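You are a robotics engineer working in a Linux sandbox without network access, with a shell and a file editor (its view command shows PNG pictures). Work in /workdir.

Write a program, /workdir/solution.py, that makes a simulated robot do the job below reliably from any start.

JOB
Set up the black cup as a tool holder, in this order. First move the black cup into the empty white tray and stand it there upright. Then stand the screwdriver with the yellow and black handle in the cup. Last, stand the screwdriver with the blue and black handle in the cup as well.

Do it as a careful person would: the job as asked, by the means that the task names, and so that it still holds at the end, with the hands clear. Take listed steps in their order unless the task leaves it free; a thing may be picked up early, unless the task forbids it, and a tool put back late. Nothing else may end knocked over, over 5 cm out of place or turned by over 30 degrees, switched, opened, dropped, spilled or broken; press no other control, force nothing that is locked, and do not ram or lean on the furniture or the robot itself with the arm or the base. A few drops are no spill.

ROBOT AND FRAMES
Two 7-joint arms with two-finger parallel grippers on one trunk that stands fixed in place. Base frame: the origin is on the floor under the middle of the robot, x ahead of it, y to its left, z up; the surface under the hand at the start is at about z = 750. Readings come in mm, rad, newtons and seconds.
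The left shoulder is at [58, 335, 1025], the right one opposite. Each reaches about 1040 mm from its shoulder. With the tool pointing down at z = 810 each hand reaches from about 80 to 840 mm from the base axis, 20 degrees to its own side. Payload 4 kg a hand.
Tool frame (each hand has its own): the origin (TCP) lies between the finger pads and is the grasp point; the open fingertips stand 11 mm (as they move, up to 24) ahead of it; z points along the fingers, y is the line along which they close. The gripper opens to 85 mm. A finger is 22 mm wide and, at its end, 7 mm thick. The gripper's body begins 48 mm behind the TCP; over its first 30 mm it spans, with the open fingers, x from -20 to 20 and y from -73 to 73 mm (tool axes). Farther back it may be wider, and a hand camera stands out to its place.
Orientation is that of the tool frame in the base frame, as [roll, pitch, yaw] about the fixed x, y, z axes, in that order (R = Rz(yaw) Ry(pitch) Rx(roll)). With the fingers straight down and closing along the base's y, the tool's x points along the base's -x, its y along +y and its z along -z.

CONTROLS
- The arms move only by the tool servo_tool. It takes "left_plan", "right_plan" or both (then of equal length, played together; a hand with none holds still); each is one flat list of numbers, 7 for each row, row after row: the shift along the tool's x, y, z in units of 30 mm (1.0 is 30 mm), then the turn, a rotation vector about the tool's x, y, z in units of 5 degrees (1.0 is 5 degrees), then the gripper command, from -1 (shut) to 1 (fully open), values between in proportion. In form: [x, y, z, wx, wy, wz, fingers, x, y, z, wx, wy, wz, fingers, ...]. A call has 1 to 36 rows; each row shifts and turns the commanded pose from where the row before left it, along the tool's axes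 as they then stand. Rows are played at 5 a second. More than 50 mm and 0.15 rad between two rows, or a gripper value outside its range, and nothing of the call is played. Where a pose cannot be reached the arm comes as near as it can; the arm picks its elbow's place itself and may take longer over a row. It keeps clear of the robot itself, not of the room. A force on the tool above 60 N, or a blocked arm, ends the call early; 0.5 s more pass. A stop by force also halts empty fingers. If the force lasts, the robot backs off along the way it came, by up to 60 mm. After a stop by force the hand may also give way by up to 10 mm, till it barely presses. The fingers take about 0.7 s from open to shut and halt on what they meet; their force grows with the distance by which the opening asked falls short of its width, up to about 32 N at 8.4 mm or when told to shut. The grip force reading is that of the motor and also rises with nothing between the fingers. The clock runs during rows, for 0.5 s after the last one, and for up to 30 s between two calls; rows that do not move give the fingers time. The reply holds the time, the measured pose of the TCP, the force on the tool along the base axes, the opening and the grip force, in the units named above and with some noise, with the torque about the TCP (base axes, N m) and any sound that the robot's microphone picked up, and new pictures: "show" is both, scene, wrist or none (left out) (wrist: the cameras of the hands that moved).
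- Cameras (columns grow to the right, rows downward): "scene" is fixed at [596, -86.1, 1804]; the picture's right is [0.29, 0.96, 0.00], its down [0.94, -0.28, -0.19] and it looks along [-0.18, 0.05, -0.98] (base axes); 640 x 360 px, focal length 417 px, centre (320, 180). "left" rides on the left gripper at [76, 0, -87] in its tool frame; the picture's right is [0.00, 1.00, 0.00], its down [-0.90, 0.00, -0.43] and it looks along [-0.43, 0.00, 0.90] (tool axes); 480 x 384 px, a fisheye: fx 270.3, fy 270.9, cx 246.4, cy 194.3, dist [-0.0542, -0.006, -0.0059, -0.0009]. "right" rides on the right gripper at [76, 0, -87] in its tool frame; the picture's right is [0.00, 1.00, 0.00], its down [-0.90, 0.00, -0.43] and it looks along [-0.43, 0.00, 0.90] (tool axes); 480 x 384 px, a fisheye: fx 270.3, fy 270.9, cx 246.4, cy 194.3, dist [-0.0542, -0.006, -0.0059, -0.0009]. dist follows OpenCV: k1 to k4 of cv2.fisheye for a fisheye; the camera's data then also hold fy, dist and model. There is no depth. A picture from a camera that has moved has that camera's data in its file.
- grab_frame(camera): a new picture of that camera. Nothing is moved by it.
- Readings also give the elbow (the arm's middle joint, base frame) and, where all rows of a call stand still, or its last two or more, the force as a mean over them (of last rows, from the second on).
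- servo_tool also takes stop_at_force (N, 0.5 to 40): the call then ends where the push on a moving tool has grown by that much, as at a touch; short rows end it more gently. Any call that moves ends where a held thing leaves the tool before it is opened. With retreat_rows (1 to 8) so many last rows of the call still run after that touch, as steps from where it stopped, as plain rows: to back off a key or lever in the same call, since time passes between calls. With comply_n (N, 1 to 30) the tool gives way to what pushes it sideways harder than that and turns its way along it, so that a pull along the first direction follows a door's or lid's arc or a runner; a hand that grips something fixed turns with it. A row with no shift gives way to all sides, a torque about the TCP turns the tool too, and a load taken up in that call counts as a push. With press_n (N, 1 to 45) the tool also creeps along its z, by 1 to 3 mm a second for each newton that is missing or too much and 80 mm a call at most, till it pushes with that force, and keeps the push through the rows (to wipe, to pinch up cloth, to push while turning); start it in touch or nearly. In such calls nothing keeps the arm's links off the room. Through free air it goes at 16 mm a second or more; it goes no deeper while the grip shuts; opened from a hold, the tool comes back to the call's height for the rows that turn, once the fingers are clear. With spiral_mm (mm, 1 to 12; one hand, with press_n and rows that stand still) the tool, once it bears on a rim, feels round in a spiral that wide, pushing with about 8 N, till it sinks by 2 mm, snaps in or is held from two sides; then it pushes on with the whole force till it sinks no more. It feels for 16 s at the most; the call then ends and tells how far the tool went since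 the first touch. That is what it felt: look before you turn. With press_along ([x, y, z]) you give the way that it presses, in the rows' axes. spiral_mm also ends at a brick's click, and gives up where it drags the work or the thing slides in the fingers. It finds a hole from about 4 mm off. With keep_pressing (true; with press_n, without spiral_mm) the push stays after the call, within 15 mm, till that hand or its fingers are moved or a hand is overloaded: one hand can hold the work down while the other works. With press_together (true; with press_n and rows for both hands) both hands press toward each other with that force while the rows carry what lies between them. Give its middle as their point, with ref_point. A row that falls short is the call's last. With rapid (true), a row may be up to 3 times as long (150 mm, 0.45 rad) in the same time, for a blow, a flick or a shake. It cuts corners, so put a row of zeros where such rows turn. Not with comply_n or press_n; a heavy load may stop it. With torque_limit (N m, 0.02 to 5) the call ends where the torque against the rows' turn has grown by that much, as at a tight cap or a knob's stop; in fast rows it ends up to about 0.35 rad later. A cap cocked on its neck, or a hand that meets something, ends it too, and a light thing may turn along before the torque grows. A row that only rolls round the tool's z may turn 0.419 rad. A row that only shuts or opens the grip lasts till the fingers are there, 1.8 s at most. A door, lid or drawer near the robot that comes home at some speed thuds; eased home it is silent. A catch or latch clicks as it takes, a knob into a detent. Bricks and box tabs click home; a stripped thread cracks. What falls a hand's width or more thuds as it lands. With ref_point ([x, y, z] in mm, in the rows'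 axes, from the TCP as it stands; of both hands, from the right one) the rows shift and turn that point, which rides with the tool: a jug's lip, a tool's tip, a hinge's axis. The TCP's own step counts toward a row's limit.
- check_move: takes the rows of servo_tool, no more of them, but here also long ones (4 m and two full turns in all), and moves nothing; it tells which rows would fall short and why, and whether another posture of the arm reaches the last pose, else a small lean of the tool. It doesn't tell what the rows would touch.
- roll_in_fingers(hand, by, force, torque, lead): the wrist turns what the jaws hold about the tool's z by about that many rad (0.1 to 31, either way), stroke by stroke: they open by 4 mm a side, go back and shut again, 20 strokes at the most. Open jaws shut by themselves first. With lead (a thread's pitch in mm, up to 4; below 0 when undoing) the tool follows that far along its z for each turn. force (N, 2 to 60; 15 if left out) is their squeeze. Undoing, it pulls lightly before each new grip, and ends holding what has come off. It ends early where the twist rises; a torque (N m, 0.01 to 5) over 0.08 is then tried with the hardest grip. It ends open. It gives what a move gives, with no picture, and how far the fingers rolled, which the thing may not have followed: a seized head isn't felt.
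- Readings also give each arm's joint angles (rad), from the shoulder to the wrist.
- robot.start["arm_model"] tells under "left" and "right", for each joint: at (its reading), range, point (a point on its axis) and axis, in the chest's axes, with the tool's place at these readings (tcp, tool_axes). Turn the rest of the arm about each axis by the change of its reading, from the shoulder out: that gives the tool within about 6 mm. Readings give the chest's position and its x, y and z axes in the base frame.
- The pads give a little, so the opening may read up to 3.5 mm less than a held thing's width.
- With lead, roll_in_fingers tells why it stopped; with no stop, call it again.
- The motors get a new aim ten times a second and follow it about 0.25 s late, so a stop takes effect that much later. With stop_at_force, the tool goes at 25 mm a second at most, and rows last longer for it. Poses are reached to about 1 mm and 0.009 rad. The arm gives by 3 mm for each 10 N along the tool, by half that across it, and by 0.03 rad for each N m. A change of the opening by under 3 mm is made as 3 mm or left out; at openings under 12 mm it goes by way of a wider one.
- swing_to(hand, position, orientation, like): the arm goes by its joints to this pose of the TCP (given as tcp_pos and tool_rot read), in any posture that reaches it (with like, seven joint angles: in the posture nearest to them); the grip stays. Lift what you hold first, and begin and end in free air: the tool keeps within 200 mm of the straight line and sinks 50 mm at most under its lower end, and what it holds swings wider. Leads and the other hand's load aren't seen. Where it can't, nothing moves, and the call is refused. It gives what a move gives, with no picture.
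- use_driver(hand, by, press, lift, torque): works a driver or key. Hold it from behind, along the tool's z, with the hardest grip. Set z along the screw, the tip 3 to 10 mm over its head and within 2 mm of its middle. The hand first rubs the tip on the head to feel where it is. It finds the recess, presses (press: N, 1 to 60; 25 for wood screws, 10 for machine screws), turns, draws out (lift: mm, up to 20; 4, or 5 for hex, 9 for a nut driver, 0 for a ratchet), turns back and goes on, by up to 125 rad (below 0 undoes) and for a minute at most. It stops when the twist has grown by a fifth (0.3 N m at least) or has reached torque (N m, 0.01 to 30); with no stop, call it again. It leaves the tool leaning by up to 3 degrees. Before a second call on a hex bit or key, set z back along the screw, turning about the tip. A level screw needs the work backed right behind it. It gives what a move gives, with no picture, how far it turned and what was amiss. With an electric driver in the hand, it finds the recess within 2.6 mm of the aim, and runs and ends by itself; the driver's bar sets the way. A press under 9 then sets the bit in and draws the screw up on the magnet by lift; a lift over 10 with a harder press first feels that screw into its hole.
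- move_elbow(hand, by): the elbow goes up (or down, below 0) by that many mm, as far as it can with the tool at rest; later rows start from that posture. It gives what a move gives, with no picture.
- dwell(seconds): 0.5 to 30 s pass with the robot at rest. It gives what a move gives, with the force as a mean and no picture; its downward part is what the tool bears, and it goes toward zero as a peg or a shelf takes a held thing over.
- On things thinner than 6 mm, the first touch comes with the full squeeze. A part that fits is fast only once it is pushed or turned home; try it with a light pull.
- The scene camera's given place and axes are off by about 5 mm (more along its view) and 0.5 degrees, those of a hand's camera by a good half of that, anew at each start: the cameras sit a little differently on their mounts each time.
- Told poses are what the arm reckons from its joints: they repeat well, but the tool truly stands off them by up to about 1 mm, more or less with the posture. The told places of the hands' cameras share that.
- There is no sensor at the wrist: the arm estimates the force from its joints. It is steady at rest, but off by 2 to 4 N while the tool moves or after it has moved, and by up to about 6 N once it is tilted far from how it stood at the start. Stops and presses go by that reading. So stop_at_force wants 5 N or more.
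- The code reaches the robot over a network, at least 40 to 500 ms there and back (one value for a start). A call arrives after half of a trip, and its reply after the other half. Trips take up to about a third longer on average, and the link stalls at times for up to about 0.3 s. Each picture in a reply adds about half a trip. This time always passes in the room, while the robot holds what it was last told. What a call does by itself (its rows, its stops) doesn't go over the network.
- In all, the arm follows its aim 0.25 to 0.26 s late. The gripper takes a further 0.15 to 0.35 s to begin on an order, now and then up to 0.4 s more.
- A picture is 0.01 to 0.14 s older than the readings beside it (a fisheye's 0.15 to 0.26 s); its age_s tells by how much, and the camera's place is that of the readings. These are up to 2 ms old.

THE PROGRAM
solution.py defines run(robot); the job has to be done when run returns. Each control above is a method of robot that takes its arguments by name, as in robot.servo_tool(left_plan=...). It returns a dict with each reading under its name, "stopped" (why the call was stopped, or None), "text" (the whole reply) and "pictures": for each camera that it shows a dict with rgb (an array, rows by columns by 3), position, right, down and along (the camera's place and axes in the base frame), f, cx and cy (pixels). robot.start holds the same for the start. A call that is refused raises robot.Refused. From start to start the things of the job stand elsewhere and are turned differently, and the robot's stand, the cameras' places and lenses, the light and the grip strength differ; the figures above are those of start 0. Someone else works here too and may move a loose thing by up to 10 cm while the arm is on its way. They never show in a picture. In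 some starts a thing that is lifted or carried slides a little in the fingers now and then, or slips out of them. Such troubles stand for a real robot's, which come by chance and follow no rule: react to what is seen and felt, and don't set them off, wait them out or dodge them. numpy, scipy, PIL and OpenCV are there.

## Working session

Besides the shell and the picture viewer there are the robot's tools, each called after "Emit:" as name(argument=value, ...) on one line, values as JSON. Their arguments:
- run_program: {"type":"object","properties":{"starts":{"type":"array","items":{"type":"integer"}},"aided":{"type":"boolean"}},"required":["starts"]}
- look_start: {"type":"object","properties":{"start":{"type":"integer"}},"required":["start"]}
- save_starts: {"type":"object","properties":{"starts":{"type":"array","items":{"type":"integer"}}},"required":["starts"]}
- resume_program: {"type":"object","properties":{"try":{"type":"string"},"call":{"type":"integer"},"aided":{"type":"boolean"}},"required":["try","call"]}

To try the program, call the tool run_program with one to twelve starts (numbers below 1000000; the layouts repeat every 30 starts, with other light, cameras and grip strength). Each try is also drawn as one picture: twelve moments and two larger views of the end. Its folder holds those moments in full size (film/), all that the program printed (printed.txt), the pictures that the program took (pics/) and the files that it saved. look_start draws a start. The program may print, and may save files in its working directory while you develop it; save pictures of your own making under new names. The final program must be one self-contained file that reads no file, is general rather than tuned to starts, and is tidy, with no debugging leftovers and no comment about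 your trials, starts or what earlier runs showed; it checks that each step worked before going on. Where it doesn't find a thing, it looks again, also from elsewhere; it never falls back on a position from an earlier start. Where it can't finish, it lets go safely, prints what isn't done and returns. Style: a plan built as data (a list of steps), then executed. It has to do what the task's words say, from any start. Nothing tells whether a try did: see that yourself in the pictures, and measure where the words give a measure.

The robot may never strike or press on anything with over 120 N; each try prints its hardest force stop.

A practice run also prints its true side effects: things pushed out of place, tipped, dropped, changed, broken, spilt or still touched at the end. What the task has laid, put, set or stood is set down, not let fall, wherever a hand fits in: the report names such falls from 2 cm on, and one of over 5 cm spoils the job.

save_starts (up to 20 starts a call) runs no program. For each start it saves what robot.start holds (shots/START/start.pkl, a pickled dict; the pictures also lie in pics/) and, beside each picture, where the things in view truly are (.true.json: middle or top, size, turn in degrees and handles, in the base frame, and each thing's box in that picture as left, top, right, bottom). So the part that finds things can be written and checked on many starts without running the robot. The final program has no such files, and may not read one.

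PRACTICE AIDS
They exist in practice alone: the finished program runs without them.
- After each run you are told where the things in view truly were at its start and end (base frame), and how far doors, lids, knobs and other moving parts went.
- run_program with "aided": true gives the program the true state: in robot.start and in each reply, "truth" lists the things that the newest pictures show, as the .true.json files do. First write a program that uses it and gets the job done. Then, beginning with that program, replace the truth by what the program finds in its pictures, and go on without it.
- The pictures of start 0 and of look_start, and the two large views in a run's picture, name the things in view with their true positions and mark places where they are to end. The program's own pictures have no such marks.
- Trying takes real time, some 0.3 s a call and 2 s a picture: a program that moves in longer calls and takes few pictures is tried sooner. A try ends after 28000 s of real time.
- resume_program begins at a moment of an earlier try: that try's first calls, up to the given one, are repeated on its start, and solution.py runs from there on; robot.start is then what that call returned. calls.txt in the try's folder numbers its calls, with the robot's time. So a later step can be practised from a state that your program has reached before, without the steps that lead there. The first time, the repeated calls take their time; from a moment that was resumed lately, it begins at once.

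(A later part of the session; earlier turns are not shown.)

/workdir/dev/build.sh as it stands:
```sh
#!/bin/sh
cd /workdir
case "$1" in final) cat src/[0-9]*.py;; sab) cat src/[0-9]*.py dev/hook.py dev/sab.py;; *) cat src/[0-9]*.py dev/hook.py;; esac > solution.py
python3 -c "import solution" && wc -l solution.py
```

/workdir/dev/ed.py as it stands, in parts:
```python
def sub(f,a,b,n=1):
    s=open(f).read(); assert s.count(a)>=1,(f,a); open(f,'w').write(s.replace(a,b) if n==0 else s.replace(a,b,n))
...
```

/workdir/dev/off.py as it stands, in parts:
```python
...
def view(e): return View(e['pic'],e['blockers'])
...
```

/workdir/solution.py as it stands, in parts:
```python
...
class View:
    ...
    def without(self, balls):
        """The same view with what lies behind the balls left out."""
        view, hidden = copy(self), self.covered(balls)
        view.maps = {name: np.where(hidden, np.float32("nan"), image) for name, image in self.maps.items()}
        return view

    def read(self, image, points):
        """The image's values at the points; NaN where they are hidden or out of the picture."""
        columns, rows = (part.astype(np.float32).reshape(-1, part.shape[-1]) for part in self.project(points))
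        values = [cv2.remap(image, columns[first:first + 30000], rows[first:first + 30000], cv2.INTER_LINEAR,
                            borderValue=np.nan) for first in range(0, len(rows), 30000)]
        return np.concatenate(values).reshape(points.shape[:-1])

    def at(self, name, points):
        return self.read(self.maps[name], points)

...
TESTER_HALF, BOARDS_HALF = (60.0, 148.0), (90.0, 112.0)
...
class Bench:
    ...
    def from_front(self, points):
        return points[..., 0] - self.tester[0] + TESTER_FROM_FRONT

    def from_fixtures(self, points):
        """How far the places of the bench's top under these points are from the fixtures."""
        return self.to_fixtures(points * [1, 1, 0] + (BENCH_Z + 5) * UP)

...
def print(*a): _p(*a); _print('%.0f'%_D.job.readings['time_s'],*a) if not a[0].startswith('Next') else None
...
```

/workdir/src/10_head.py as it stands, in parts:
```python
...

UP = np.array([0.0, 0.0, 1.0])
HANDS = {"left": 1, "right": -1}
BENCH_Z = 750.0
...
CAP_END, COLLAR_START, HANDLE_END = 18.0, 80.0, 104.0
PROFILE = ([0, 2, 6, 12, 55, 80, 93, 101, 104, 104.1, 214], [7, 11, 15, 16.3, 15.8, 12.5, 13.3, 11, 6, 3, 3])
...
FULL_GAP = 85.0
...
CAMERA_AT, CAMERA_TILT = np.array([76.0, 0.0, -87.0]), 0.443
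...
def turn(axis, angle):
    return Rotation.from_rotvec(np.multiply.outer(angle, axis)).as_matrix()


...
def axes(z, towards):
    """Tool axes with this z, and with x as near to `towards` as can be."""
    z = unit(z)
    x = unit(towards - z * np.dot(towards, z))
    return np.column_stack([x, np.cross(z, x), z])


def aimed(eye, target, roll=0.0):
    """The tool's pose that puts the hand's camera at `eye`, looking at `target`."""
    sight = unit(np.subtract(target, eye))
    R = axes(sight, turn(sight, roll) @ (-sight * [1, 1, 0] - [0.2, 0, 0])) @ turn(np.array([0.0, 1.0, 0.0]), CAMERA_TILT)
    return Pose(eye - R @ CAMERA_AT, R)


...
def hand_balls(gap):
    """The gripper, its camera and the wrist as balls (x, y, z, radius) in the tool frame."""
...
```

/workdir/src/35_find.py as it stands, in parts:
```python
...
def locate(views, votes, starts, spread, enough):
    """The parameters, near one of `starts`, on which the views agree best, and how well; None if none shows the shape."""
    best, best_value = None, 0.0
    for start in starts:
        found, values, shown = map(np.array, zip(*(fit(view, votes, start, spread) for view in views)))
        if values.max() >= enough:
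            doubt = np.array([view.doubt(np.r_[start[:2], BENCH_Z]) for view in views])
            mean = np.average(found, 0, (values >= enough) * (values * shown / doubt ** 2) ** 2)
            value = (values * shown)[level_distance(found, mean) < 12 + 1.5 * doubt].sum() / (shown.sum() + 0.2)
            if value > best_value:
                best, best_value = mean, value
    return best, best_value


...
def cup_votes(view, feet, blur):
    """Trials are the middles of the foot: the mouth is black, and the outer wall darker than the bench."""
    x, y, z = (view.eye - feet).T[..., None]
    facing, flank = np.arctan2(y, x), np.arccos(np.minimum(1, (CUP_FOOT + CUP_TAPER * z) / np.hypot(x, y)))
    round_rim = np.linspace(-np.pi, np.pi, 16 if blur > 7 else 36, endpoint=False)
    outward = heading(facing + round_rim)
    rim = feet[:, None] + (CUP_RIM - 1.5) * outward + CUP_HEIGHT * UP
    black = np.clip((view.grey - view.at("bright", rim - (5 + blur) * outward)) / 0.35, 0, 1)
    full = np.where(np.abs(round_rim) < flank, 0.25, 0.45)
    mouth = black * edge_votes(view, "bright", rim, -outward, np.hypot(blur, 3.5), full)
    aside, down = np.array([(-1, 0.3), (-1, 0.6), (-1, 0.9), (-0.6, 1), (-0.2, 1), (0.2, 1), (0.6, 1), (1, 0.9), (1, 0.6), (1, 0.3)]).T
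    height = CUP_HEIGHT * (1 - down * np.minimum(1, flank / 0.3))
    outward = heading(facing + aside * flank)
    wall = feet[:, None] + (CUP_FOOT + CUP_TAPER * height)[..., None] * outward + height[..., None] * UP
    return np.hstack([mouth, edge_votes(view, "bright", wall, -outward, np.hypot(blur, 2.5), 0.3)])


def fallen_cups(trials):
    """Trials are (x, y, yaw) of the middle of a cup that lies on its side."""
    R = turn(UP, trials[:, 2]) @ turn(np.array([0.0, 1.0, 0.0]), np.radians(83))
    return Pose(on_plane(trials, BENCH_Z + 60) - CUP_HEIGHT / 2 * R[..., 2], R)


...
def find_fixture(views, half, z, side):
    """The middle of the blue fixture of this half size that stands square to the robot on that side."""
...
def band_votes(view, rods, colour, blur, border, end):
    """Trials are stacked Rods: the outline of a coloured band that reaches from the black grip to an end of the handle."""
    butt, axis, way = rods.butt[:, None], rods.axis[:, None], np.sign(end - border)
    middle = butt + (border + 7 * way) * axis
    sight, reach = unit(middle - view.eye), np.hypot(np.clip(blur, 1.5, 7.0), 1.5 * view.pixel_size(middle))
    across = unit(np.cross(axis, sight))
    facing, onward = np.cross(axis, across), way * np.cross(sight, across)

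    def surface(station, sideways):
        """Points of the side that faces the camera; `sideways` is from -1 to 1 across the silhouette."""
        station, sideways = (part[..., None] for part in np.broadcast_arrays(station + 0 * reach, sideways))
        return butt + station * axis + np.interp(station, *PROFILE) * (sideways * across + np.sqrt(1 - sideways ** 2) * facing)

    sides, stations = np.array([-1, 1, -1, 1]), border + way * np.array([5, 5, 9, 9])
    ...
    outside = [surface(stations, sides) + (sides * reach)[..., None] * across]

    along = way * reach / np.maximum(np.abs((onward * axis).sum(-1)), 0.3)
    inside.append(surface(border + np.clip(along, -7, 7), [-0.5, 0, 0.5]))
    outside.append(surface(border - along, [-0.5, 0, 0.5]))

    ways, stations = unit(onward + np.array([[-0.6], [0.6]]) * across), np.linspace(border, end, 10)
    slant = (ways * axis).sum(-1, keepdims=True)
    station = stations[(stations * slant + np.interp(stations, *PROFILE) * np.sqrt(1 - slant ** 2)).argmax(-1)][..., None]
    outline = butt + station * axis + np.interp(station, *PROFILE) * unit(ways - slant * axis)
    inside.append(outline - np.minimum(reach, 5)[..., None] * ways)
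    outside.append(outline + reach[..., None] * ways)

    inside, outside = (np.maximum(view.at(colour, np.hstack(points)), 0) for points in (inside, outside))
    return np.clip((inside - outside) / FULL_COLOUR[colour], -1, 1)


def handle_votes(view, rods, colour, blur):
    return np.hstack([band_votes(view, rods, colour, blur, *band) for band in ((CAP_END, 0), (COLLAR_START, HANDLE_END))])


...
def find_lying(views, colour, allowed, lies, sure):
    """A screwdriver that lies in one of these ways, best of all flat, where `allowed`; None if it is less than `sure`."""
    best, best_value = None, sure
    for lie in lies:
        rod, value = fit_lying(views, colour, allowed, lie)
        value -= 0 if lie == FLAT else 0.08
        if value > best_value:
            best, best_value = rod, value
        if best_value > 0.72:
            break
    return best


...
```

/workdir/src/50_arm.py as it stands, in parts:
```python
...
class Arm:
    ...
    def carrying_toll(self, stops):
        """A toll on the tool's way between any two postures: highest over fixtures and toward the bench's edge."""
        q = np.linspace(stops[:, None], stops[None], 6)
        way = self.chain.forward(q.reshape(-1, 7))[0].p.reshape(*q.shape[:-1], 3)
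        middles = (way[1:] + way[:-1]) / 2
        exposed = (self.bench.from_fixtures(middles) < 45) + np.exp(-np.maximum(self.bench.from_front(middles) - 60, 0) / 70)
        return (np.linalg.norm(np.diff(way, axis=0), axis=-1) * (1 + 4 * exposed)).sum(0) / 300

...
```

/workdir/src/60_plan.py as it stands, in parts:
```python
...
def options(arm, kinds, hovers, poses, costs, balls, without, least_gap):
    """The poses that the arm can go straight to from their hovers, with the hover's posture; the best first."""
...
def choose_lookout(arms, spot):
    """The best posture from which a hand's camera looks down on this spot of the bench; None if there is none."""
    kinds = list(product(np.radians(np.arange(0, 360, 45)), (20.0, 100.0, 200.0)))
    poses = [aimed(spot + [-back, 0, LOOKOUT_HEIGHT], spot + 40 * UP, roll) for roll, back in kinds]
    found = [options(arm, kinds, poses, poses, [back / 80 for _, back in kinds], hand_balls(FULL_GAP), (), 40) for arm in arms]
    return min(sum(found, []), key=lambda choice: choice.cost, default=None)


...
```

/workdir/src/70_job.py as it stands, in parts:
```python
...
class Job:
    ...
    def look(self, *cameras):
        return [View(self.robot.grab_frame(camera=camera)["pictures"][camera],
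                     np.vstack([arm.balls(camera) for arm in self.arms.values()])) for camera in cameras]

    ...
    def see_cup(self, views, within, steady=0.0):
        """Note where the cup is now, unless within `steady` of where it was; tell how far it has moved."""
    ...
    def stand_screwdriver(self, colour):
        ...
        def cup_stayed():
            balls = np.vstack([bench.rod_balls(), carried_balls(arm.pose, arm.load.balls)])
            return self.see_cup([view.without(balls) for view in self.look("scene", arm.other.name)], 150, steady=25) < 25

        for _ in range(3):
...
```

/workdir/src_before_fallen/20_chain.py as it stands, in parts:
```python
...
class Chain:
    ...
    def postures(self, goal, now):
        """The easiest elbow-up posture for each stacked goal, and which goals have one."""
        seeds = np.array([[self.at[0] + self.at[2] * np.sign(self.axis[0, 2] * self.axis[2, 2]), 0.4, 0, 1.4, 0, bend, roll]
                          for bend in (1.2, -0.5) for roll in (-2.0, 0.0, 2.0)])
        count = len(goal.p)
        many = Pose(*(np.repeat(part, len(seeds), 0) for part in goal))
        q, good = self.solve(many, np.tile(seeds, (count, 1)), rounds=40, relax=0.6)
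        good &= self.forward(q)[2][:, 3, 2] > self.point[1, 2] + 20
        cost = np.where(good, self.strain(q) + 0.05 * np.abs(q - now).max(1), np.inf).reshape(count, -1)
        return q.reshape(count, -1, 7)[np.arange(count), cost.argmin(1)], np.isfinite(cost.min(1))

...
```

```bash
cd /workdir && dev/build.sh final && python3 - <<'E'
import ast,re,collections
s=open('solution.py').read(); t=ast.parse(s)
names=collections.Counter(re.findall(r'[A-Za-z_]\w*',s))
defs=set()
for n in ast.walk(t):
    if isinstance(n,(ast.FunctionDef,ast.ClassDef)): defs.add(n.name)
    if isinstance(n,ast.Name) and isinstance(n.ctx,ast.Store): defs.add(n.id)
    if isinstance(n,ast.Attribute) and isinstance(n.ctx,ast.Store): defs.add(n.attr)
    if isinstance(n,(ast.Import,ast.ImportFrom)): defs|={a.asname or a.name for a in n.names}
print('once:',[d for d in defs if names[d]<2])
for f in ast.walk(t):
    if isinstance(f,ast.FunctionDef):
        loads={n.id for n in ast.walk(f) if isinstance(n,ast.Name) and isinstance(n.ctx,ast.Load)}
        st={n.id for n in ast.walk(f) if isinstance(n,ast.Name) and isinstance(n.ctx,ast.Store)}|{a.arg for a in f.args.args}
        u=st-loads-{'_','self'}
        if u: print(f.name,u)
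print([(i+1,len(l)) for i,l in enumerate(s.split('\n')) if len(l)>120])
print(re.findall(r'.*(?:truth|open\(|pickle|start \d|trial run|debug).*',s))
E
sed -n '/^ATTEMPTS/,/def reach_screwdriver/p' solution.py
```

```text
1453 solution.py
once: ['run']
[(88, 122), (219, 124), (373, 122), (421, 135), (500, 123), (510, 127), (522, 122), (532, 122), (578, 122), (872, 125), (998, 127), (1191, 124), (1372, 122)]
['    def is_open(self, points):', '            bench.cup = find_fallen_cup(views, lambda points: bench.is_open(points) & (bench.from_front(points) > 0))']
ATTEMPTS, MOST_TIMES_STUCK = 18, 5

# Spots of the bench to look down on when something is not found.
LOOKOUTS = [np.array([x, y, BENCH_Z]) for x, y in ((520, 0), (500, 330), (500, -330), (850, 0), (720, 330))]


class Job:
    """Looks at the bench and moves the cup and the screwdrivers."""

    def __init__(self, robot):
        self.robot = robot
        self.bench = Bench()
        self.readings = dict(robot.start)
        self.arms = {name: Arm(robot, self.readings, name, self.bench) for name in HANDS}
        self.arms["left"].other, self.arms["right"].other = self.arms["right"], self.arms["left"]
        self.tried = []

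    # -- looking

    def look(self, *cameras):
        return [View(self.robot.grab_frame(camera=camera)["pictures"][camera],
                     np.vstack([arm.balls(camera) for arm in self.arms.values()])) for camera in cameras]

    def look_down(self, spot):
        """The view of a hand's camera from above this spot, if an arm can take it there."""
        choice = choose_lookout(self.arms.values(), spot)
        if choice is None:
            return []
        choice.arm.swing(choice.q)
        views = self.look(choice.arm.name)
        choice.arm.park()
        return views

    def find_holder(self, views):
        """Note where the fixtures, the cup and the tray are."""
        bench = self.bench
        if bench.tester is None:
            fixtures = find_fixture(views, TESTER_HALF, BENCH_Z + 35, -1), find_fixture(views, BOARDS_HALF, BENCH_Z + 18, 1)
            if any(middle is None for middle in fixtures):
                return
            bench.set_fixtures(*fixtures)
        bench.cup = find_cup(views, BENCH_Z)
        bench.tray = find_tray(views if bench.cup is None else [view.without(cup_balls(bench.cup)) for view in views])
        if bench.cup_is_in_tray():
            bench.cup = shifted(bench.cup, TRAY_FLOOR * UP)

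    def find_screwdrivers(self, views, sure):
        """Note where the screwdrivers are: in the cup, or else on the bench."""
        bench = self.bench
        standing = {colour: find_standing(views, colour, bench.cup.p) for colour in DRIVER_LENGTH}
        bench.rods = {colour: rod for colour, rod in standing.items() if rod}
        views = [view.without(np.vstack([cup_balls(bench.cup), bench.rod_balls()])) for view in views]
        for colour in DRIVER_LENGTH:
            rod = standing[colour] or find_lying(views, colour, bench.is_open, [FLAT], sure)
            if rod:
                bench.rods[colour] = rod

    def survey(self):
        """Find all things: with the arms drawn back, from above the tray, and from elsewhere if some don't show."""
        bench = self.bench
        for arm in self.arms.values():
            arm.park()
        views = self.look("scene", *HANDS)
        self.find_holder(views)
        spots = ([] if bench.tray is None else [bench.tray.centre]) + LOOKOUTS
        for spot, sure in zip(spots, np.linspace(0.68, 0.4, len(spots))):
            views += self.look_down(spot)
            self.find_holder(views)
            if bench.cup is not None and bench.tray is not None:
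                self.find_screwdrivers(views, sure)
                if len(bench.rods) == len(DRIVER_LENGTH):
                    return
        if bench.cup is None and bench.tester is not None:
            bench.cup = find_fallen_cup(views, lambda points: bench.is_open(points) & (bench.from_front(points) > 0))

    def see_cup(self, views, within, steady=0.0):
        """Note where the cup is now, unless within `steady` of where it was; tell how far it has moved."""
        before = self.bench.cup.p
        cup = find_cup(views, before[2], before)
        moved = np.inf if cup is None else level_distance(cup.p, before)
        if moved > within:
            raise Trouble("the cup is not where it was")
        if moved > steady:
            self.bench.cup = cup
        return moved

    def screwdriver_stayed(self, arm, colour, within):
        """Note where the lying screwdriver is now, from the hand's camera; tell whether that is where it was."""
        before = self.bench.rods[colour]
        rod = find_lying(self.look(arm.name), colour, lambda points: level_distance(points, before.butt) < 260,
                         [FLAT, *PROPPED], 0.5)
        if rod is None:
            raise Trouble(f"the {colour} screwdriver is not where it was")
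        self.bench.rods[colour] = rod
        return max(level_distance(rod.butt + 50 * rod.axis, before.butt + 50 * before.axis),
                   100 * level_distance(rod.axis, before.axis)) < within

    # -- the cup

    def pick_cup(self):
        """Pinch the cup's wall; tell the arm, and where the cup's foot is in its tool frame."""
        bench = self.bench
        _, arm, q, _, kind = choose_cup_grasp(self.arms.values(), bench, self.tried)
        self.tried.append(kind)
        arm.grip(CUP_GAP)
        arm.swing(q)
        if bench.cup_stands():
            self.see_cup(self.look(arm.name), 45)
            arm.glide(rim_grasp(bench.cup, kind, CLOSE_HOVER))
            self.see_cup(self.look(arm.name), 20)
        if arm.feel(rim_grasp(bench.cup, kind)):
            raise Trouble("the fingers met something on the way to the cup's wall")
        bench.cup_in_doubt = True
        arm.grip(0.0)
        if not 1.5 < arm.gap < 10:
            raise Trouble("the fingers did not close on the cup's wall")
        held = relative(bench.cup, arm.pose)
        arm.load = Load("cup", cup_balls(held), shifted(relative(arm.pose, bench.cup), BENCH_Z * UP))
        return arm, held.p

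    def move_cup(self):
        """Take the cup by its wall, carry it over the tray and set it down there."""
        bench = self.bench
        if bench.cup is None or bench.tray is None:
            raise Stuck(f"the {'cup' if bench.cup is None else 'tray'} is not to be seen")
        is_level = bench.cup_is_level()
        arm, held = self.pick_cup()
        if not is_level:
            self.lay_down(arm)
            self.let_go(arm, CUP_GAP)
            raise Trouble("the cup had fallen and was first set upright on the bench")

        def foot():
            return arm.pose.p + arm.pose.R @ held

        for _ in range(4):
            paths = (cup_carry(arm, arm.q, arm.pose, foot(), way) for way in cup_ways(bench, foot()))
            path = next(filter(None, paths), None)
            if path is None:
                raise Trouble("the tray is out of the hand's reach")
            arm.glide(path[0], step=12.0)
            arm.glide(*path[1:], step=20.0)
            self.see_tray(arm)
            if level_distance(foot(), bench.tray.centre) > 25:
                continue
            down = shifted(arm.pose, bench.tray.centre + TRAY_FLOOR * UP - foot())
            arm.glide(shifted(down, (CARRY_HEIGHT - TRAY_FLOOR) * UP))
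            touched = arm.feel(shifted(down, -12 * UP), step=3.0, force=6.0)
            self.see_tray(arm)
            bench.cup = standing_cup(np.r_[foot()[:2], BENCH_Z + TRAY_FLOOR])
            if touched and foot()[2] < BENCH_Z + 15 and bench.cup_is_in_tray():
                return self.let_go(arm, CUP_GAP)
        raise Trouble("the cup did not come to stand in the tray")

    def see_tray(self, arm):
        """Note where the tray is now, if it has clearly moved, looking past the cup in the hand."""
        views = [view.without(carried_balls(arm.pose, arm.load.balls)) for view in self.look("scene", *HANDS)]
        tray = find_tray(views, self.bench.tray.centre)
        if tray is None:
            raise Trouble("the tray is not to be seen")
        if level_distance(tray.centre, self.bench.tray.centre) > 20:
            self.bench.tray = tray

    # -- the screwdrivers

    def reach_screwdriver(self, colour):
```

```bash
cd /workdir/src && python3 - <<'E'
import sys; sys.path.insert(0,'../dev')
from ed import sub,cut
sub('10_head.py','''    R = axes(sight, turn(sight, roll) @ (-sight * [1, 1, 0] - [0.2, 0, 0])) @ turn(np.array([0.0, 1.0, 0.0]), CAMERA_TILT)
''','''    R = axes(sight, turn(sight, roll) @ (-sight * [1, 1, 0] - [0.2, 0, 0])) @ turn(LEFT, CAMERA_TILT)
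''')
sub('10_head.py','UP = np.array([0.0, 0.0, 1.0])\n','LEFT, UP = np.array([0.0, 1.0, 0.0]), np.array([0.0, 0.0, 1.0])\n')
sub('35_find.py','turn(np.array([0.0, 1.0, 0.0]), np.radians(83))','turn(LEFT, np.radians(83))')
sub('20_chain.py','''        seeds = np.array([[self.at[0] + self.at[2] * np.sign(self.axis[0, 2] * self.axis[2, 2]), 0.4, 0, 1.4, 0, bend, roll]
                          for bend in (1.2, -0.5) for roll in (-2.0, 0.0, 2.0)])
''','''        ahead = self.at[0] + self.at[2] * np.sign(self.axis[0, 2] * self.axis[2, 2])
        seeds = np.array([[ahead, 0.4, 0, 1.4, 0, bend, roll] for bend in (1.2, -0.5) for roll in (-2.0, 0.0, 2.0)])
''')
sub('35_find.py','''    """The parameters, near one of `starts`, on which the views agree best, and how well; None if none shows the shape."""''','''    """The parameters near one of `starts` on which the views agree best (None if nothing shows), and how well."""''')
sub('35_find.py','''    aside, down = np.array([(-1, 0.3), (-1, 0.6), (-1, 0.9), (-0.6, 1), (-0.2, 1), (0.2, 1), (0.6, 1), (1, 0.9), (1, 0.6), (1, 0.3)]).T
''','''    aside = np.array([-1, -1, -1, -0.6, -0.2, 0.2, 0.6, 1, 1, 1])
    down = np.array([0.3, 0.6, 0.9, 1, 1, 1, 1, 0.9, 0.6, 0.3])
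''')
sub('35_find.py','''"""Trials are stacked Rods: the outline of a coloured band that reaches from the black grip to an end of the handle."""''','''"""Trials are stacked Rods: the outline of a coloured band from the black grip to an end of the handle."""''')
sub('35_find.py','''        return butt + station * axis + np.interp(station, *PROFILE) * (sideways * across + np.sqrt(1 - sideways ** 2) * facing)
''','''        radial = sideways * across + np.sqrt(1 - sideways ** 2) * facing
        return butt + station * axis + np.interp(station, *PROFILE) * radial
''')
sub('35_find.py','''    station = stations[(stations * slant + np.interp(stations, *PROFILE) * np.sqrt(1 - slant ** 2)).argmax(-1)][..., None]
''','''    extent = stations * slant + np.interp(stations, *PROFILE) * np.sqrt(1 - slant ** 2)
    station = stations[extent.argmax(-1)][..., None]
''')
sub('35_find.py','''    return np.hstack([band_votes(view, rods, colour, blur, *band) for band in ((CAP_END, 0), (COLLAR_START, HANDLE_END))])
''','''    bands = (CAP_END, 0), (COLLAR_START, HANDLE_END)
    return np.hstack([band_votes(view, rods, colour, blur, *band) for band in bands])
''')
sub('35_find.py','''"""A screwdriver that lies in one of these ways, best of all flat, where `allowed`; None if it is less than `sure`."""''','''"""A screwdriver that lies in one of these ways, best of all flat, where `allowed`; None if less than `sure`."""''')
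sub('50_arm.py','''        exposed = (self.bench.from_fixtures(middles) < 45) + np.exp(-np.maximum(self.bench.from_front(middles) - 60, 0) / 70)
''','''        near_edge = np.exp(-np.maximum(self.bench.from_front(middles) - 60, 0) / 70)
        exposed = near_edge + (self.bench.from_fixtures(middles) < 45)
''')
sub('60_plan.py','''    found = [options(arm, kinds, poses, poses, [back / 80 for _, back in kinds], hand_balls(FULL_GAP), (), 40) for arm in arms]
''','''    costs = [back / 80 for _, back in kinds]
    found = [options(arm, kinds, poses, poses, costs, hand_balls(FULL_GAP), (), 40) for arm in arms]
''')
sub('70_job.py','''            fixtures = find_fixture(views, TESTER_HALF, BENCH_Z + 35, -1), find_fixture(views, BOARDS_HALF, BENCH_Z + 18, 1)
''','''            fixtures = (find_fixture(views, TESTER_HALF, BENCH_Z + 35, -1),
                        find_fixture(views, BOARDS_HALF, BENCH_Z + 18, 1))
''')
sub('70_job.py','''            return self.see_cup([view.without(balls) for view in self.look("scene", arm.other.name)], 150, steady=25) < 25
''','''            views = [view.without(balls) for view in self.look("scene", arm.other.name)]
            return self.see_cup(views, 150, steady=25) < 25
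''')
E
cd .. && dev/build.sh final && awk 'length>120' solution.py; cp solution.py /tmp/final_v1.py
```

```text
1461 solution.py
```

Emit:
run_program(starts=[1020,2041,3062,4083,5104,6125,7146,8167,9188,10209,11230,12251])

```text
start 1020: the program ran to its end; ended at 330 s after 114 calls; force stops 0; side effects: none; picture: runs/027_start1020/film.png
truly, at the start (base frame, mm): cup middle [669.0, -11.0, 813.0], turned -175.0 degrees; parts tray middle [435.0, 6.0, 765.0], turned 73.0 degrees; cross screwdriver middle [506.0, 297.0, 765.0], turned -37.0 degrees; flat screwdriver middle [491.0, -217.0, 765.0], turned 7.0 degrees; tester hood middle [673.0, -265.0, 837.0], turned to -0.0 degrees (shut 0.0, open 92.0)
truly, at the end (base frame, mm): cup middle [433.0, 8.0, 817.0], turned -163.0 degrees; parts tray middle [435.0, 6.0, 765.0], turned 73.0 degrees; cross screwdriver middle [424.0, -34.0, 860.0], turned 84.0 degrees; flat screwdriver middle [389.0, 17.0, 865.0], turned 1.0 degrees
truly, parts that move: tester hood turns from 0 (shut) to 92 (open) degrees: -0 at the start, -0 to -0 on the way, -0 at the end; test button slides from 0 (shut) to 3 (open) mm: -0 at the start, -0 to -0 on the way, -0 at the end; tool drawer slides from 0 (shut) to 380 (open) mm: 0 at the start, 0 to 0 on the way, 0 at the end; inspect button slides from 0 (shut) to 3 (open) mm: -0 at the start, -0 to -0 on the way, -0 at the end; read code button slides from 0 (shut) to 3 (open) mm: -0 at the start, -0 to -0 on the way, -0 at the end; calibrate button slides from 0 (shut) to 3 (open) mm: -0 at the start, -0 to -0 on the way, -0 at the end; blue bar lamp switch turns from -35 (shut) to 35 (open) degrees: 35 at the start, 35 to 35 on the way, 35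 at the end; ring light dial turns from -100 (shut) to 100 (open) degrees: 100 at the start, 100 to 100 on the way, 100 at the end
Next: stand the black cup in the white tray.
Next: stand the yellow and black screwdriver in the cup.
Next: stand the blue and black screwdriver in the cup.
The job is done.

start 2041: the program ran to its end; ended at 330 s after 118 calls; force stops 0; side effects: none; picture: runs/027_start2041/film.png
truly, at the start (base frame, mm): cup middle [991.0, -98.0, 813.0], turned 165.0 degrees; parts tray middle [489.0, 140.0, 765.0], turned -10.0 degrees; cross screwdriver middle [622.0, 240.0, 765.0], turned -90.0 degrees; flat screwdriver middle [482.0, -211.0, 765.0], turned 60.0 degrees
truly, at the end (base frame, mm): cup middle [486.0, 138.0, 817.0], turned -146.0 degrees; parts tray middle [489.0, 140.0, 765.0], turned -10.0 degrees; cross screwdriver middle [498.0, 175.0, 858.0], turned -120.0 degrees; flat screwdriver middle [522.0, 116.0, 865.0], turned 159.0 degrees
truly, parts that move: tester hood turns from 0 (shut) to 92 (open) degrees: -0 at the start, -0 to -0 on the way, -0 at the end; test button slides from 0 (shut) to 3 (open) mm: -0 at the start, -0 to -0 on the way, -0 at the end; back belt switch turns from -50 (shut) to 50 (open) degrees: 0 at the start, 0 to 0 on the way, 0 at the end; main switch turns from 0 (shut) to 90 (open) degrees: 90 at the start, 90 to 90 on the way, 90 at the end; belt speed dial turns from -90 (shut) to 90 (open) degrees: 0 at the start, 0 to 0 on the way, 0 at the end; inspect button slides from 0 (shut) to 3 (open) mm: -0 at the start, -0 to -0 on the way, -0 at the end; tool drawer slides from 0 (shut) to 380 (open) mm: 0 at the start, 0 to 0 on the way, 0 at the end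; read code button slides from 0 (shut) to 3 (open) mm: -0 at the start, -0 to -0 on the way, -0 at the end
Next: stand the black cup in the white tray.
Next: stand the yellow and black screwdriver in the cup.
Next: stand the blue and black screwdriver in the cup.
The job is done.

start 3062: the program ran to its end; ended at 489 s after 163 calls; force stops 0; side effects: none; picture: runs/027_start3062/film.png
truly, at the start (base frame, mm): cup middle [769.0, -21.0, 813.0], turned -39.0 degrees; parts tray middle [411.0, 0.0, 765.0], turned -90.0 degrees; cross screwdriver middle [429.0, 316.0, 765.0], turned 122.0 degrees; flat screwdriver middle [439.0, -196.0, 765.0], turned -40.0 degrees
truly, at the end (base frame, mm): cup middle [409.0, 3.0, 817.0], turned -38.0 degrees; parts tray middle [411.0, 0.0, 765.0], turned -90.0 degrees; cross screwdriver middle [386.0, -37.0, 858.0], turned 52.0 degrees; flat screwdriver middle [448.0, -12.0, 864.0], turned 146.0 degrees
truly, parts that move: tester hood turns from 0 (shut) to 92 (open) degrees: -0 at the start, -0 to -0 on the way, -0 at the end; test button slides from 0 (shut) to 3 (open) mm: -0 at the start, -0 to -0 on the way, -0 at the end; inspect button slides from 0 (shut) to 3 (open) mm: -0 at the start, -0 to -0 on the way, -0 at the end; tool drawer slides from 0 (shut) to 380 (open) mm: 0 at the start, 0 to 0 on the way, 0 at the end; read code button slides from 0 (shut) to 3 (open) mm: -0 at the start, -0 to -0 on the way, -0 at the end; calibrate button slides from 0 (shut) to 3 (open) mm: -0 at the start, -0 to -0 on the way, -0 at the end; blue bar lamp switch turns from -35 (shut) to 35 (open) degrees: 35 at the start, 35 to 35 on the way, 35 at the end; stock cupboard door turns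 from 0 (shut) to 110 (open) degrees: 0 at the start, 0 to 0 on the way, 0 at the end
Next: stand the black cup in the white tray.
Next: stand the yellow and black screwdriver in the cup.
Trouble: the right hand did not arrive (stopped in row 8 (right hand): the held thing left the tool; the commanded pose is now the measured one).
Next: stand the yellow and black screwdriver in the cup.
Trouble: the right hand did not arrive (stopped in row 7 (right hand): the held thing left the tool; the commanded pose is now the measured one).
Next: stand the yellow and black screwdriver in the cup.
Next: stand the blue and black screwdriver in the cup.
The job is done.

start 4083: the program ran to its end; ended at 1130 s after 286 calls; force stops 0; side effects: black cup tipped; screwdriver on the floor; picture: runs/027_start4083/film.png
truly, at the start (base frame, mm): cup middle [941.0, -18.0, 813.0], turned 159.0 degrees; parts tray middle [523.0, -28.0, 765.0], turned -77.0 degrees; cross screwdriver middle [510.0, 310.0, 765.0], turned 124.0 degrees; flat screwdriver middle [581.0, -336.0, 765.0], turned 0.0 degrees
truly, at the end (base frame, mm): cup middle [178.0, -243.0, 60.0], turned -87.0 degrees; parts tray middle [523.0, -29.0, 765.0], turned -77.0 degrees; flat screwdriver middle [552.0, -299.0, 765.0], turned 1.0 degrees
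truly, parts that move: tester hood turns from 0 (shut) to 92 (open) degrees: -0 at the start, -0 to -0 on the way, -0 at the end; test button slides from 0 (shut) to 3 (open) mm: -0 at the start, -0 to -0 on the way, -0 at the end; tool drawer slides from 0 (shut) to 380 (open) mm: 0 at the start, 0 to 0 on the way, -0 at the end; inspect button slides from 0 (shut) to 3 (open) mm: -0 at the start, -0 to -0 on the way, -0 at the end; read code button slides from 0 (shut) to 3 (open) mm: -0 at the start, -0 to -0 on the way, -0 at the end; calibrate button slides from 0 (shut) to 3 (open) mm: -0 at the start, -0 to -0 on the way, -0 at the end; blue bar lamp switch turns from -35 (shut) to 35 (open) degrees: 35 at the start, 35 to 35 on the way, 35 at the end; stock cupboard door turns from 0 (shut) to 110 (open) degrees: 0 at the start, 0 to 0 on the way, 0 at the end
Next: stand the black cup in the white tray.
Next: stand the yellow and black screwdriver in the cup.
Next: stand the blue and black screwdriver in the cup.
Trouble: the blue screwdriver has moved.
Next: stand the blue and black screwdriver in the cup.
Trouble: the left hand did not arrive (stopped in row 5 (left hand): the held thing left the tool; the commanded pose is now the measured one).
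Next: stand the black cup in the white tray.
Trouble: the cup is not to be seen.
Next: stand the black cup in the white tray.
Trouble: the cup is not to be seen.
Next: stand the black cup in the white tray.
Trouble: the cup is not to be seen.
Next: stand the black cup in the white tray.
Trouble: the cup is not to be seen.
Next: stand the black cup in the white tray.
Trouble: the cup is not to be seen.
Not done: stand the black cup in the white tray; stand the yellow and black screwdriver in the cup; stand the blue and black screwdriver in the cup.

start 5104: the program ran to its end; ended at 347 s after 116 calls; force stops 0; side effects: none; picture: runs/027_start5104/film.png
truly, at the start (base frame, mm): cup middle [896.0, -132.0, 813.0], turned 39.0 degrees; parts tray middle [482.0, -144.0, 765.0], turned -148.0 degrees; cross screwdriver middle [434.0, 352.0, 765.0], turned -99.0 degrees; flat screwdriver middle [471.0, -368.0, 765.0], turned 24.0 degrees
truly, at the end (base frame, mm): cup middle [482.0, -147.0, 817.0], turned 60.0 degrees; parts tray middle [482.0, -144.0, 765.0], turned -148.0 degrees; cross screwdriver middle [503.0, -184.0, 859.0], turned 91.0 degrees; flat screwdriver middle [519.0, -125.0, 865.0], turned -154.0 degrees
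truly, parts that move: inspect button slides from 0 (shut) to 3 (open) mm: -0 at the start, -0 to -0 on the way, -0 at the end; tester hood turns from 0 (shut) to 92 (open) degrees: -0 at the start, -0 to -0 on the way, -0 at the end; belt speed dial turns from -90 (shut) to 90 (open) degrees: 0 at the start, 0 to 0 on the way, 0 at the end; test button slides from 0 (shut) to 3 (open) mm: -0 at the start, -0 to -0 on the way, -0 at the end; tool drawer slides from 0 (shut) to 380 (open) mm: 0 at the start, 0 to 0 on the way, 0 at the end; read code button slides from 0 (shut) to 3 (open) mm: -0 at the start, -0 to -0 on the way, -0 at the end; calibrate button slides from 0 (shut) to 3 (open) mm: -0 at the start, -0 to -0 on the way, -0 at the end; blue bar lamp switch turns from -35 (shut) to 35 (open) degrees: 35 at the start, 35 to 35 on the way, 35 at the end
Next: stand the black cup in the white tray.
Next: stand the yellow and black screwdriver in the cup.
Next: stand the blue and black screwdriver in the cup.
The job is done.

start 6125: the program ran to its end; ended at 332 s after 116 calls; force stops 0; side effects: none; picture: runs/027_start6125/film.png
truly, at the start (base frame, mm): cup middle [737.0, -115.0, 813.0], turned 124.0 degrees; parts tray middle [492.0, -88.0, 765.0], turned -177.0 degrees; cross screwdriver middle [546.0, 330.0, 765.0], turned 82.0 degrees; flat screwdriver middle [554.0, -350.0, 765.0], turned -127.0 degrees
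truly, at the end (base frame, mm): cup middle [493.0, -86.0, 817.0], turned 128.0 degrees; parts tray middle [492.0, -88.0, 765.0], turned -176.0 degrees; cross screwdriver middle [529.0, -105.0, 859.0], turned 140.0 degrees; flat screwdriver middle [515.0, -48.0, 865.0], turned -133.0 degrees
truly, parts that move: inspect button slides from 0 (shut) to 3 (open) mm: -0 at the start, -0 to -0 on the way, -0 at the end; tester hood turns from 0 (shut) to 92 (open) degrees: -0 at the start, -0 to -0 on the way, -0 at the end; test button slides from 0 (shut) to 3 (open) mm: -0 at the start, -0 to -0 on the way, -0 at the end; tool drawer slides from 0 (shut) to 380 (open) mm: 0 at the start, 0 to 0 on the way, 0 at the end; read code button slides from 0 (shut) to 3 (open) mm: -0 at the start, -0 to -0 on the way, -0 at the end; calibrate button slides from 0 (shut) to 3 (open) mm: -0 at the start, -0 to -0 on the way, -0 at the end; blue bar lamp switch turns from -35 (shut) to 35 (open) degrees: 35 at the start, 35 to 35 on the way, 35 at the end; stock cupboard door turns from 0 (shut) to 110 (open) degrees: 0 at the start, 0 to 0 on the way, 0 at the end
Next: stand the black cup in the white tray.
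Next: stand the yellow and black screwdriver in the cup.
Next: stand the blue and black screwdriver in the cup.
The job is done.

start 7146: the program ran to its end; ended at 915 s after 201 calls; force stops 0; side effects: black cup tipped; picture: runs/027_start7146/film.png
truly, at the start (base frame, mm): cup middle [991.0, -70.0, 813.0], turned 97.0 degrees; parts tray middle [616.0, 3.0, 765.0], turned 1.0 degrees; cross screwdriver middle [527.0, 434.0, 765.0], turned 42.0 degrees; flat screwdriver middle [576.0, -348.0, 765.0], turned 24.0 degrees
truly, at the end (base frame, mm): cup middle [937.0, -119.0, 810.0], turned 66.0 degrees; parts tray middle [616.0, 3.0, 765.0], turned 1.0 degrees; cross screwdriver middle [527.0, 434.0, 765.0], turned 42.0 degrees; flat screwdriver middle [576.0, -348.0, 765.0], turned 24.0 degrees
truly, parts that move: tester hood turns from 0 (shut) to 92 (open) degrees: -0 at the start, -0 to -0 on the way, -0 at the end; test button slides from 0 (shut) to 3 (open) mm: -0 at the start, -0 to -0 on the way, -0 at the end; sliding clamp rail slides from 0 (shut) to 14 (open) mm: -0 at the start, -0 to -0 on the way, -0 at the end; tool drawer slides from 0 (shut) to 380 (open) mm: 0 at the start, 0 to 0 on the way, 0 at the end; inspect button slides from 0 (shut) to 3 (open) mm: -0 at the start, -0 to -0 on the way, -0 at the end; read code button slides from 0 (shut) to 3 (open) mm: -0 at the start, -0 to -0 on the way, -0 at the end; calibrate button slides from 0 (shut) to 3 (open) mm: -0 at the start, -0 to -0 on the way, -0 at the end; blue bar lamp switch turns from -35 (shut) to 35 (open) degrees: 35 at the start, 35 to 35 on the way, 35 at the end
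Next: stand the black cup in the white tray.
Trouble: the right hand did not arrive (stopped in row 10 (right hand): the held thing left the tool; the commanded pose is now the measured one).
Next: stand the black cup in the white tray.
Trouble: no hand can take the cup to the tray.
Next: stand the black cup in the white tray.
Trouble: the cup is not to be seen.
Next: stand the black cup in the white tray.
Trouble: the cup is not to be seen.
Next: stand the black cup in the white tray.
Trouble: no hand can take the cup to the tray.
Next: stand the black cup in the white tray.
Trouble: no hand can take the cup to the tray.
Not done: stand the black cup in the white tray; stand the yellow and black screwdriver in the cup; stand the blue and black screwdriver in the cup.

start 8167: the program ran to its end; ended at 367 s after 116 calls; force stops 0; side effects: none; picture: runs/027_start8167/film.png
truly, at the start (base frame, mm): cup middle [977.0, 74.0, 813.0], turned -31.0 degrees; parts tray middle [618.0, 40.0, 765.0], turned 86.0 degrees; cross screwdriver middle [676.0, 328.0, 765.0], turned -69.0 degrees; flat screwdriver middle [578.0, -321.0, 765.0], turned 80.0 degrees; tester hood middle [773.0, -215.0, 837.0], turned to -0.0 degrees (shut 0.0, open 92.0)
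truly, at the end (base frame, mm): cup middle [618.0, 41.0, 817.0], turned -62.0 degrees; parts tray middle [618.0, 40.0, 765.0], turned 86.0 degrees; cross screwdriver middle [657.0, 51.0, 858.0], turned -168.0 degrees; flat screwdriver middle [613.0, -2.0, 864.0], turned 94.0 degrees
truly, parts that move: tester hood turns from 0 (shut) to 92 (open) degrees: -0 at the start, -0 to -0 on the way, -0 at the end; test button slides from 0 (shut) to 3 (open) mm: -0 at the start, -0 to -0 on the way, -0 at the end; inspect button slides from 0 (shut) to 3 (open) mm: -0 at the start, -0 to -0 on the way, -0 at the end; read code button slides from 0 (shut) to 3 (open) mm: -0 at the start, -0 to -0 on the way, -0 at the end; tool drawer slides from 0 (shut) to 380 (open) mm: 0 at the start, 0 to 0 on the way, 0 at the end; calibrate button slides from 0 (shut) to 3 (open) mm: -0 at the start, -0 to -0 on the way, -0 at the end; blue bar lamp switch turns from -35 (shut) to 35 (open) degrees: 35 at the start, 35 to 35 on the way, 35 at the end; ring light dial turns from -100 (shut) to 100 (open) degrees: 100 at the start, 100 to 100 on the way, 100 at the end
Next: stand the black cup in the white tray.
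Next: stand the yellow and black screwdriver in the cup.
Next: stand the blue and black screwdriver in the cup.
The job is done.

start 9188: the program ran to its end; ended at 316 s after 115 calls; force stops 0; side effects: none; picture: runs/027_start9188/film.png
truly, at the start (base frame, mm): cup middle [918.0, -22.0, 813.0], turned -82.0 degrees; parts tray middle [503.0, 15.0, 765.0], turned 20.0 degrees; cross screwdriver middle [549.0, 267.0, 765.0], turned -116.0 degrees; flat screwdriver middle [571.0, -266.0, 765.0], turned -133.0 degrees; tester hood middle [723.0, -215.0, 837.0], turned to -0.0 degrees (shut 0.0, open 92.0)
truly, at the end (base frame, mm): cup middle [499.0, 27.0, 817.0], turned -56.0 degrees; parts tray middle [503.0, 15.0, 765.0], turned 20.0 degrees; cross screwdriver middle [533.0, 51.0, 859.0], turned -144.0 degrees; flat screwdriver middle [467.0, -9.0, 859.0], turned 76.0 degrees
truly, parts that move: tester hood turns from 0 (shut) to 92 (open) degrees: -0 at the start, -0 to -0 on the way, -0 at the end; test button slides from 0 (shut) to 3 (open) mm: -0 at the start, -0 to -0 on the way, -0 at the end; main switch turns from 0 (shut) to 90 (open) degrees: 90 at the start, 90 to 90 on the way, 90 at the end; tool drawer slides from 0 (shut) to 380 (open) mm: 0 at the start, 0 to 0 on the way, 0 at the end; inspect button slides from 0 (shut) to 3 (open) mm: -0 at the start, -0 to -0 on the way, -0 at the end; read code button slides from 0 (shut) to 3 (open) mm: -0 at the start, -0 to -0 on the way, -0 at the end; calibrate button slides from 0 (shut) to 3 (open) mm: -0 at the start, -0 to -0 on the way, -0 at the end; blue bar lamp switch turns from -35 (shut) to 35 (open) degrees: 35 at the start, 35 to 35 on the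 way, 35 at the end
Next: stand the black cup in the white tray.
Next: stand the yellow and black screwdriver in the cup.
Next: stand the blue and black screwdriver in the cup.
The job is done.

start 10209: the program ran to its end; ended at 324 s after 115 calls; force stops 0; side effects: none; picture: runs/027_start10209/film.png
truly, at the start (base frame, mm): cup middle [938.0, -23.0, 813.0], turned -88.0 degrees; parts tray middle [514.0, -70.0, 765.0], turned 72.0 degrees; cross screwdriver middle [435.0, 299.0, 765.0], turned 66.0 degrees; flat screwdriver middle [476.0, -486.0, 765.0], turned -98.0 degrees; tester hood middle [723.0, -265.0, 837.0], turned to -0.0 degrees (shut 0.0, open 92.0)
truly, at the end (base frame, mm): cup middle [515.0, -69.0, 817.0], turned -60.0 degrees; parts tray middle [514.0, -70.0, 765.0], turned 72.0 degrees; cross screwdriver middle [518.0, -27.0, 860.0], turned -93.0 degrees; flat screwdriver middle [473.0, -58.0, 865.0], turned -21.0 degrees
truly, parts that move: tester hood turns from 0 (shut) to 92 (open) degrees: -0 at the start, -0 to -0 on the way, -0 at the end; inspect button slides from 0 (shut) to 3 (open) mm: -0 at the start, -0 to -0 on the way, -0 at the end; back belt switch turns from -50 (shut) to 50 (open) degrees: 0 at the start, 0 to 0 on the way, 0 at the end; main switch turns from 0 (shut) to 90 (open) degrees: 90 at the start, 90 to 90 on the way, 90 at the end; belt speed dial turns from -90 (shut) to 90 (open) degrees: 0 at the start, 0 to 0 on the way, 0 at the end; test button slides from 0 (shut) to 3 (open) mm: -0 at the start, -0 to -0 on the way, -0 at the end; front belt switch turns from -50 (shut) to 50 (open) degrees: 0 at the start, 0 to 0 on the way, 0 at the end; tool drawer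 slides from 0 (shut) to 380 (open) mm: 0 at the start, 0 to 0 on the way, 0 at the end
Next: stand the black cup in the white tray.
Next: stand the yellow and black screwdriver in the cup.
Next: stand the blue and black screwdriver in the cup.
The job is done.

start 11230: the program ran to its end; ended at 421 s after 139 calls; force stops 0; side effects: none; picture: runs/027_start11230/film.png
truly, at the start (base frame, mm): cup middle [991.0, 29.0, 813.0], turned 57.0 degrees; parts tray middle [600.0, 2.0, 765.0], turned -90.0 degrees; cross screwdriver middle [474.0, 311.0, 765.0], turned -93.0 degrees; flat screwdriver middle [626.0, -184.0, 765.0], turned -138.0 degrees
truly, at the end (base frame, mm): cup middle [595.0, 4.0, 817.0], turned 22.0 degrees; parts tray middle [600.0, 2.0, 765.0], turned -90.0 degrees; cross screwdriver middle [632.0, -15.0, 859.0], turned 142.0 degrees; flat screwdriver middle [594.0, 49.0, 863.0], turned -96.0 degrees
truly, parts that move: tester hood turns from 0 (shut) to 92 (open) degrees: -0 at the start, -0 to -0 on the way, -0 at the end; test button slides from 0 (shut) to 3 (open) mm: -0 at the start, -0 to -0 on the way, -0 at the end; inspect button slides from 0 (shut) to 3 (open) mm: -0 at the start, -0 to -0 on the way, -0 at the end; read code button slides from 0 (shut) to 3 (open) mm: -0 at the start, -0 to -0 on the way, -0 at the end; calibrate button slides from 0 (shut) to 3 (open) mm: -0 at the start, -0 to -0 on the way, -0 at the end; tool drawer slides from 0 (shut) to 380 (open) mm: 0 at the start, 0 to 0 on the way, 0 at the end; blue bar lamp switch turns from -35 (shut) to 35 (open) degrees: 35 at the start, 35 to 35 on the way, 35 at the end; belt speed dial turns from -90 (shut) to 90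 (open) degrees: 0 at the start, 0 to 0 on the way, 0 at the end
Next: stand the black cup in the white tray.
Next: stand the yellow and black screwdriver in the cup.
Next: stand the blue and black screwdriver in the cup.
Trouble: the blue screwdriver has moved.
Next: stand the blue and black screwdriver in the cup.
The job is done.

start 12251: the program ran to its end; ended at 336 s after 115 calls; force stops 0; side effects: none; picture: runs/027_start12251/film.png
truly, at the start (base frame, mm): cup middle [904.0, -15.0, 813.0], turned 18.0 degrees; parts tray middle [598.0, -43.0, 765.0], turned -75.0 degrees; cross screwdriver middle [547.0, 262.0, 765.0], turned 103.0 degrees; flat screwdriver middle [521.0, -297.0, 765.0], turned 100.0 degrees; tester hood middle [723.0, -315.0, 837.0], turned to -0.0 degrees (shut 0.0, open 92.0)
truly, at the end (base frame, mm): cup middle [596.0, -44.0, 817.0], turned 54.0 degrees; parts tray middle [598.0, -43.0, 765.0], turned -75.0 degrees; cross screwdriver middle [615.0, -30.0, 840.0], turned -88.0 degrees; flat screwdriver middle [579.0, -44.0, 847.0], turned 37.0 degrees
truly, parts that move: tester hood turns from 0 (shut) to 92 (open) degrees: -0 at the start, -0 to -0 on the way, -0 at the end; inspect button slides from 0 (shut) to 3 (open) mm: -0 at the start, -0 to -0 on the way, -0 at the end; read code button slides from 0 (shut) to 3 (open) mm: -0 at the start, -0 to -0 on the way, -0 at the end; calibrate button slides from 0 (shut) to 3 (open) mm: -0 at the start, -0 to -0 on the way, -0 at the end; test button slides from 0 (shut) to 3 (open) mm: -0 at the start, -0 to -0 on the way, -0 at the end; tool drawer slides from 0 (shut) to 380 (open) mm: 0 at the start, 0 to 0 on the way, 0 at the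 end; blue bar lamp switch turns from -35 (shut) to 35 (open) degrees: 35 at the start, 35 to 35 on the way, 35 at the end; ring light dial turns from -100 (shut) to 100 (open) degrees: 100 at the start, 100 to 100 on the way, 100 at the end
Next: stand the black cup in the white tray.
Next: stand the yellow and black screwdriver in the cup.
Next: stand the blue and black screwdriver in the cup.
The job is done.
```

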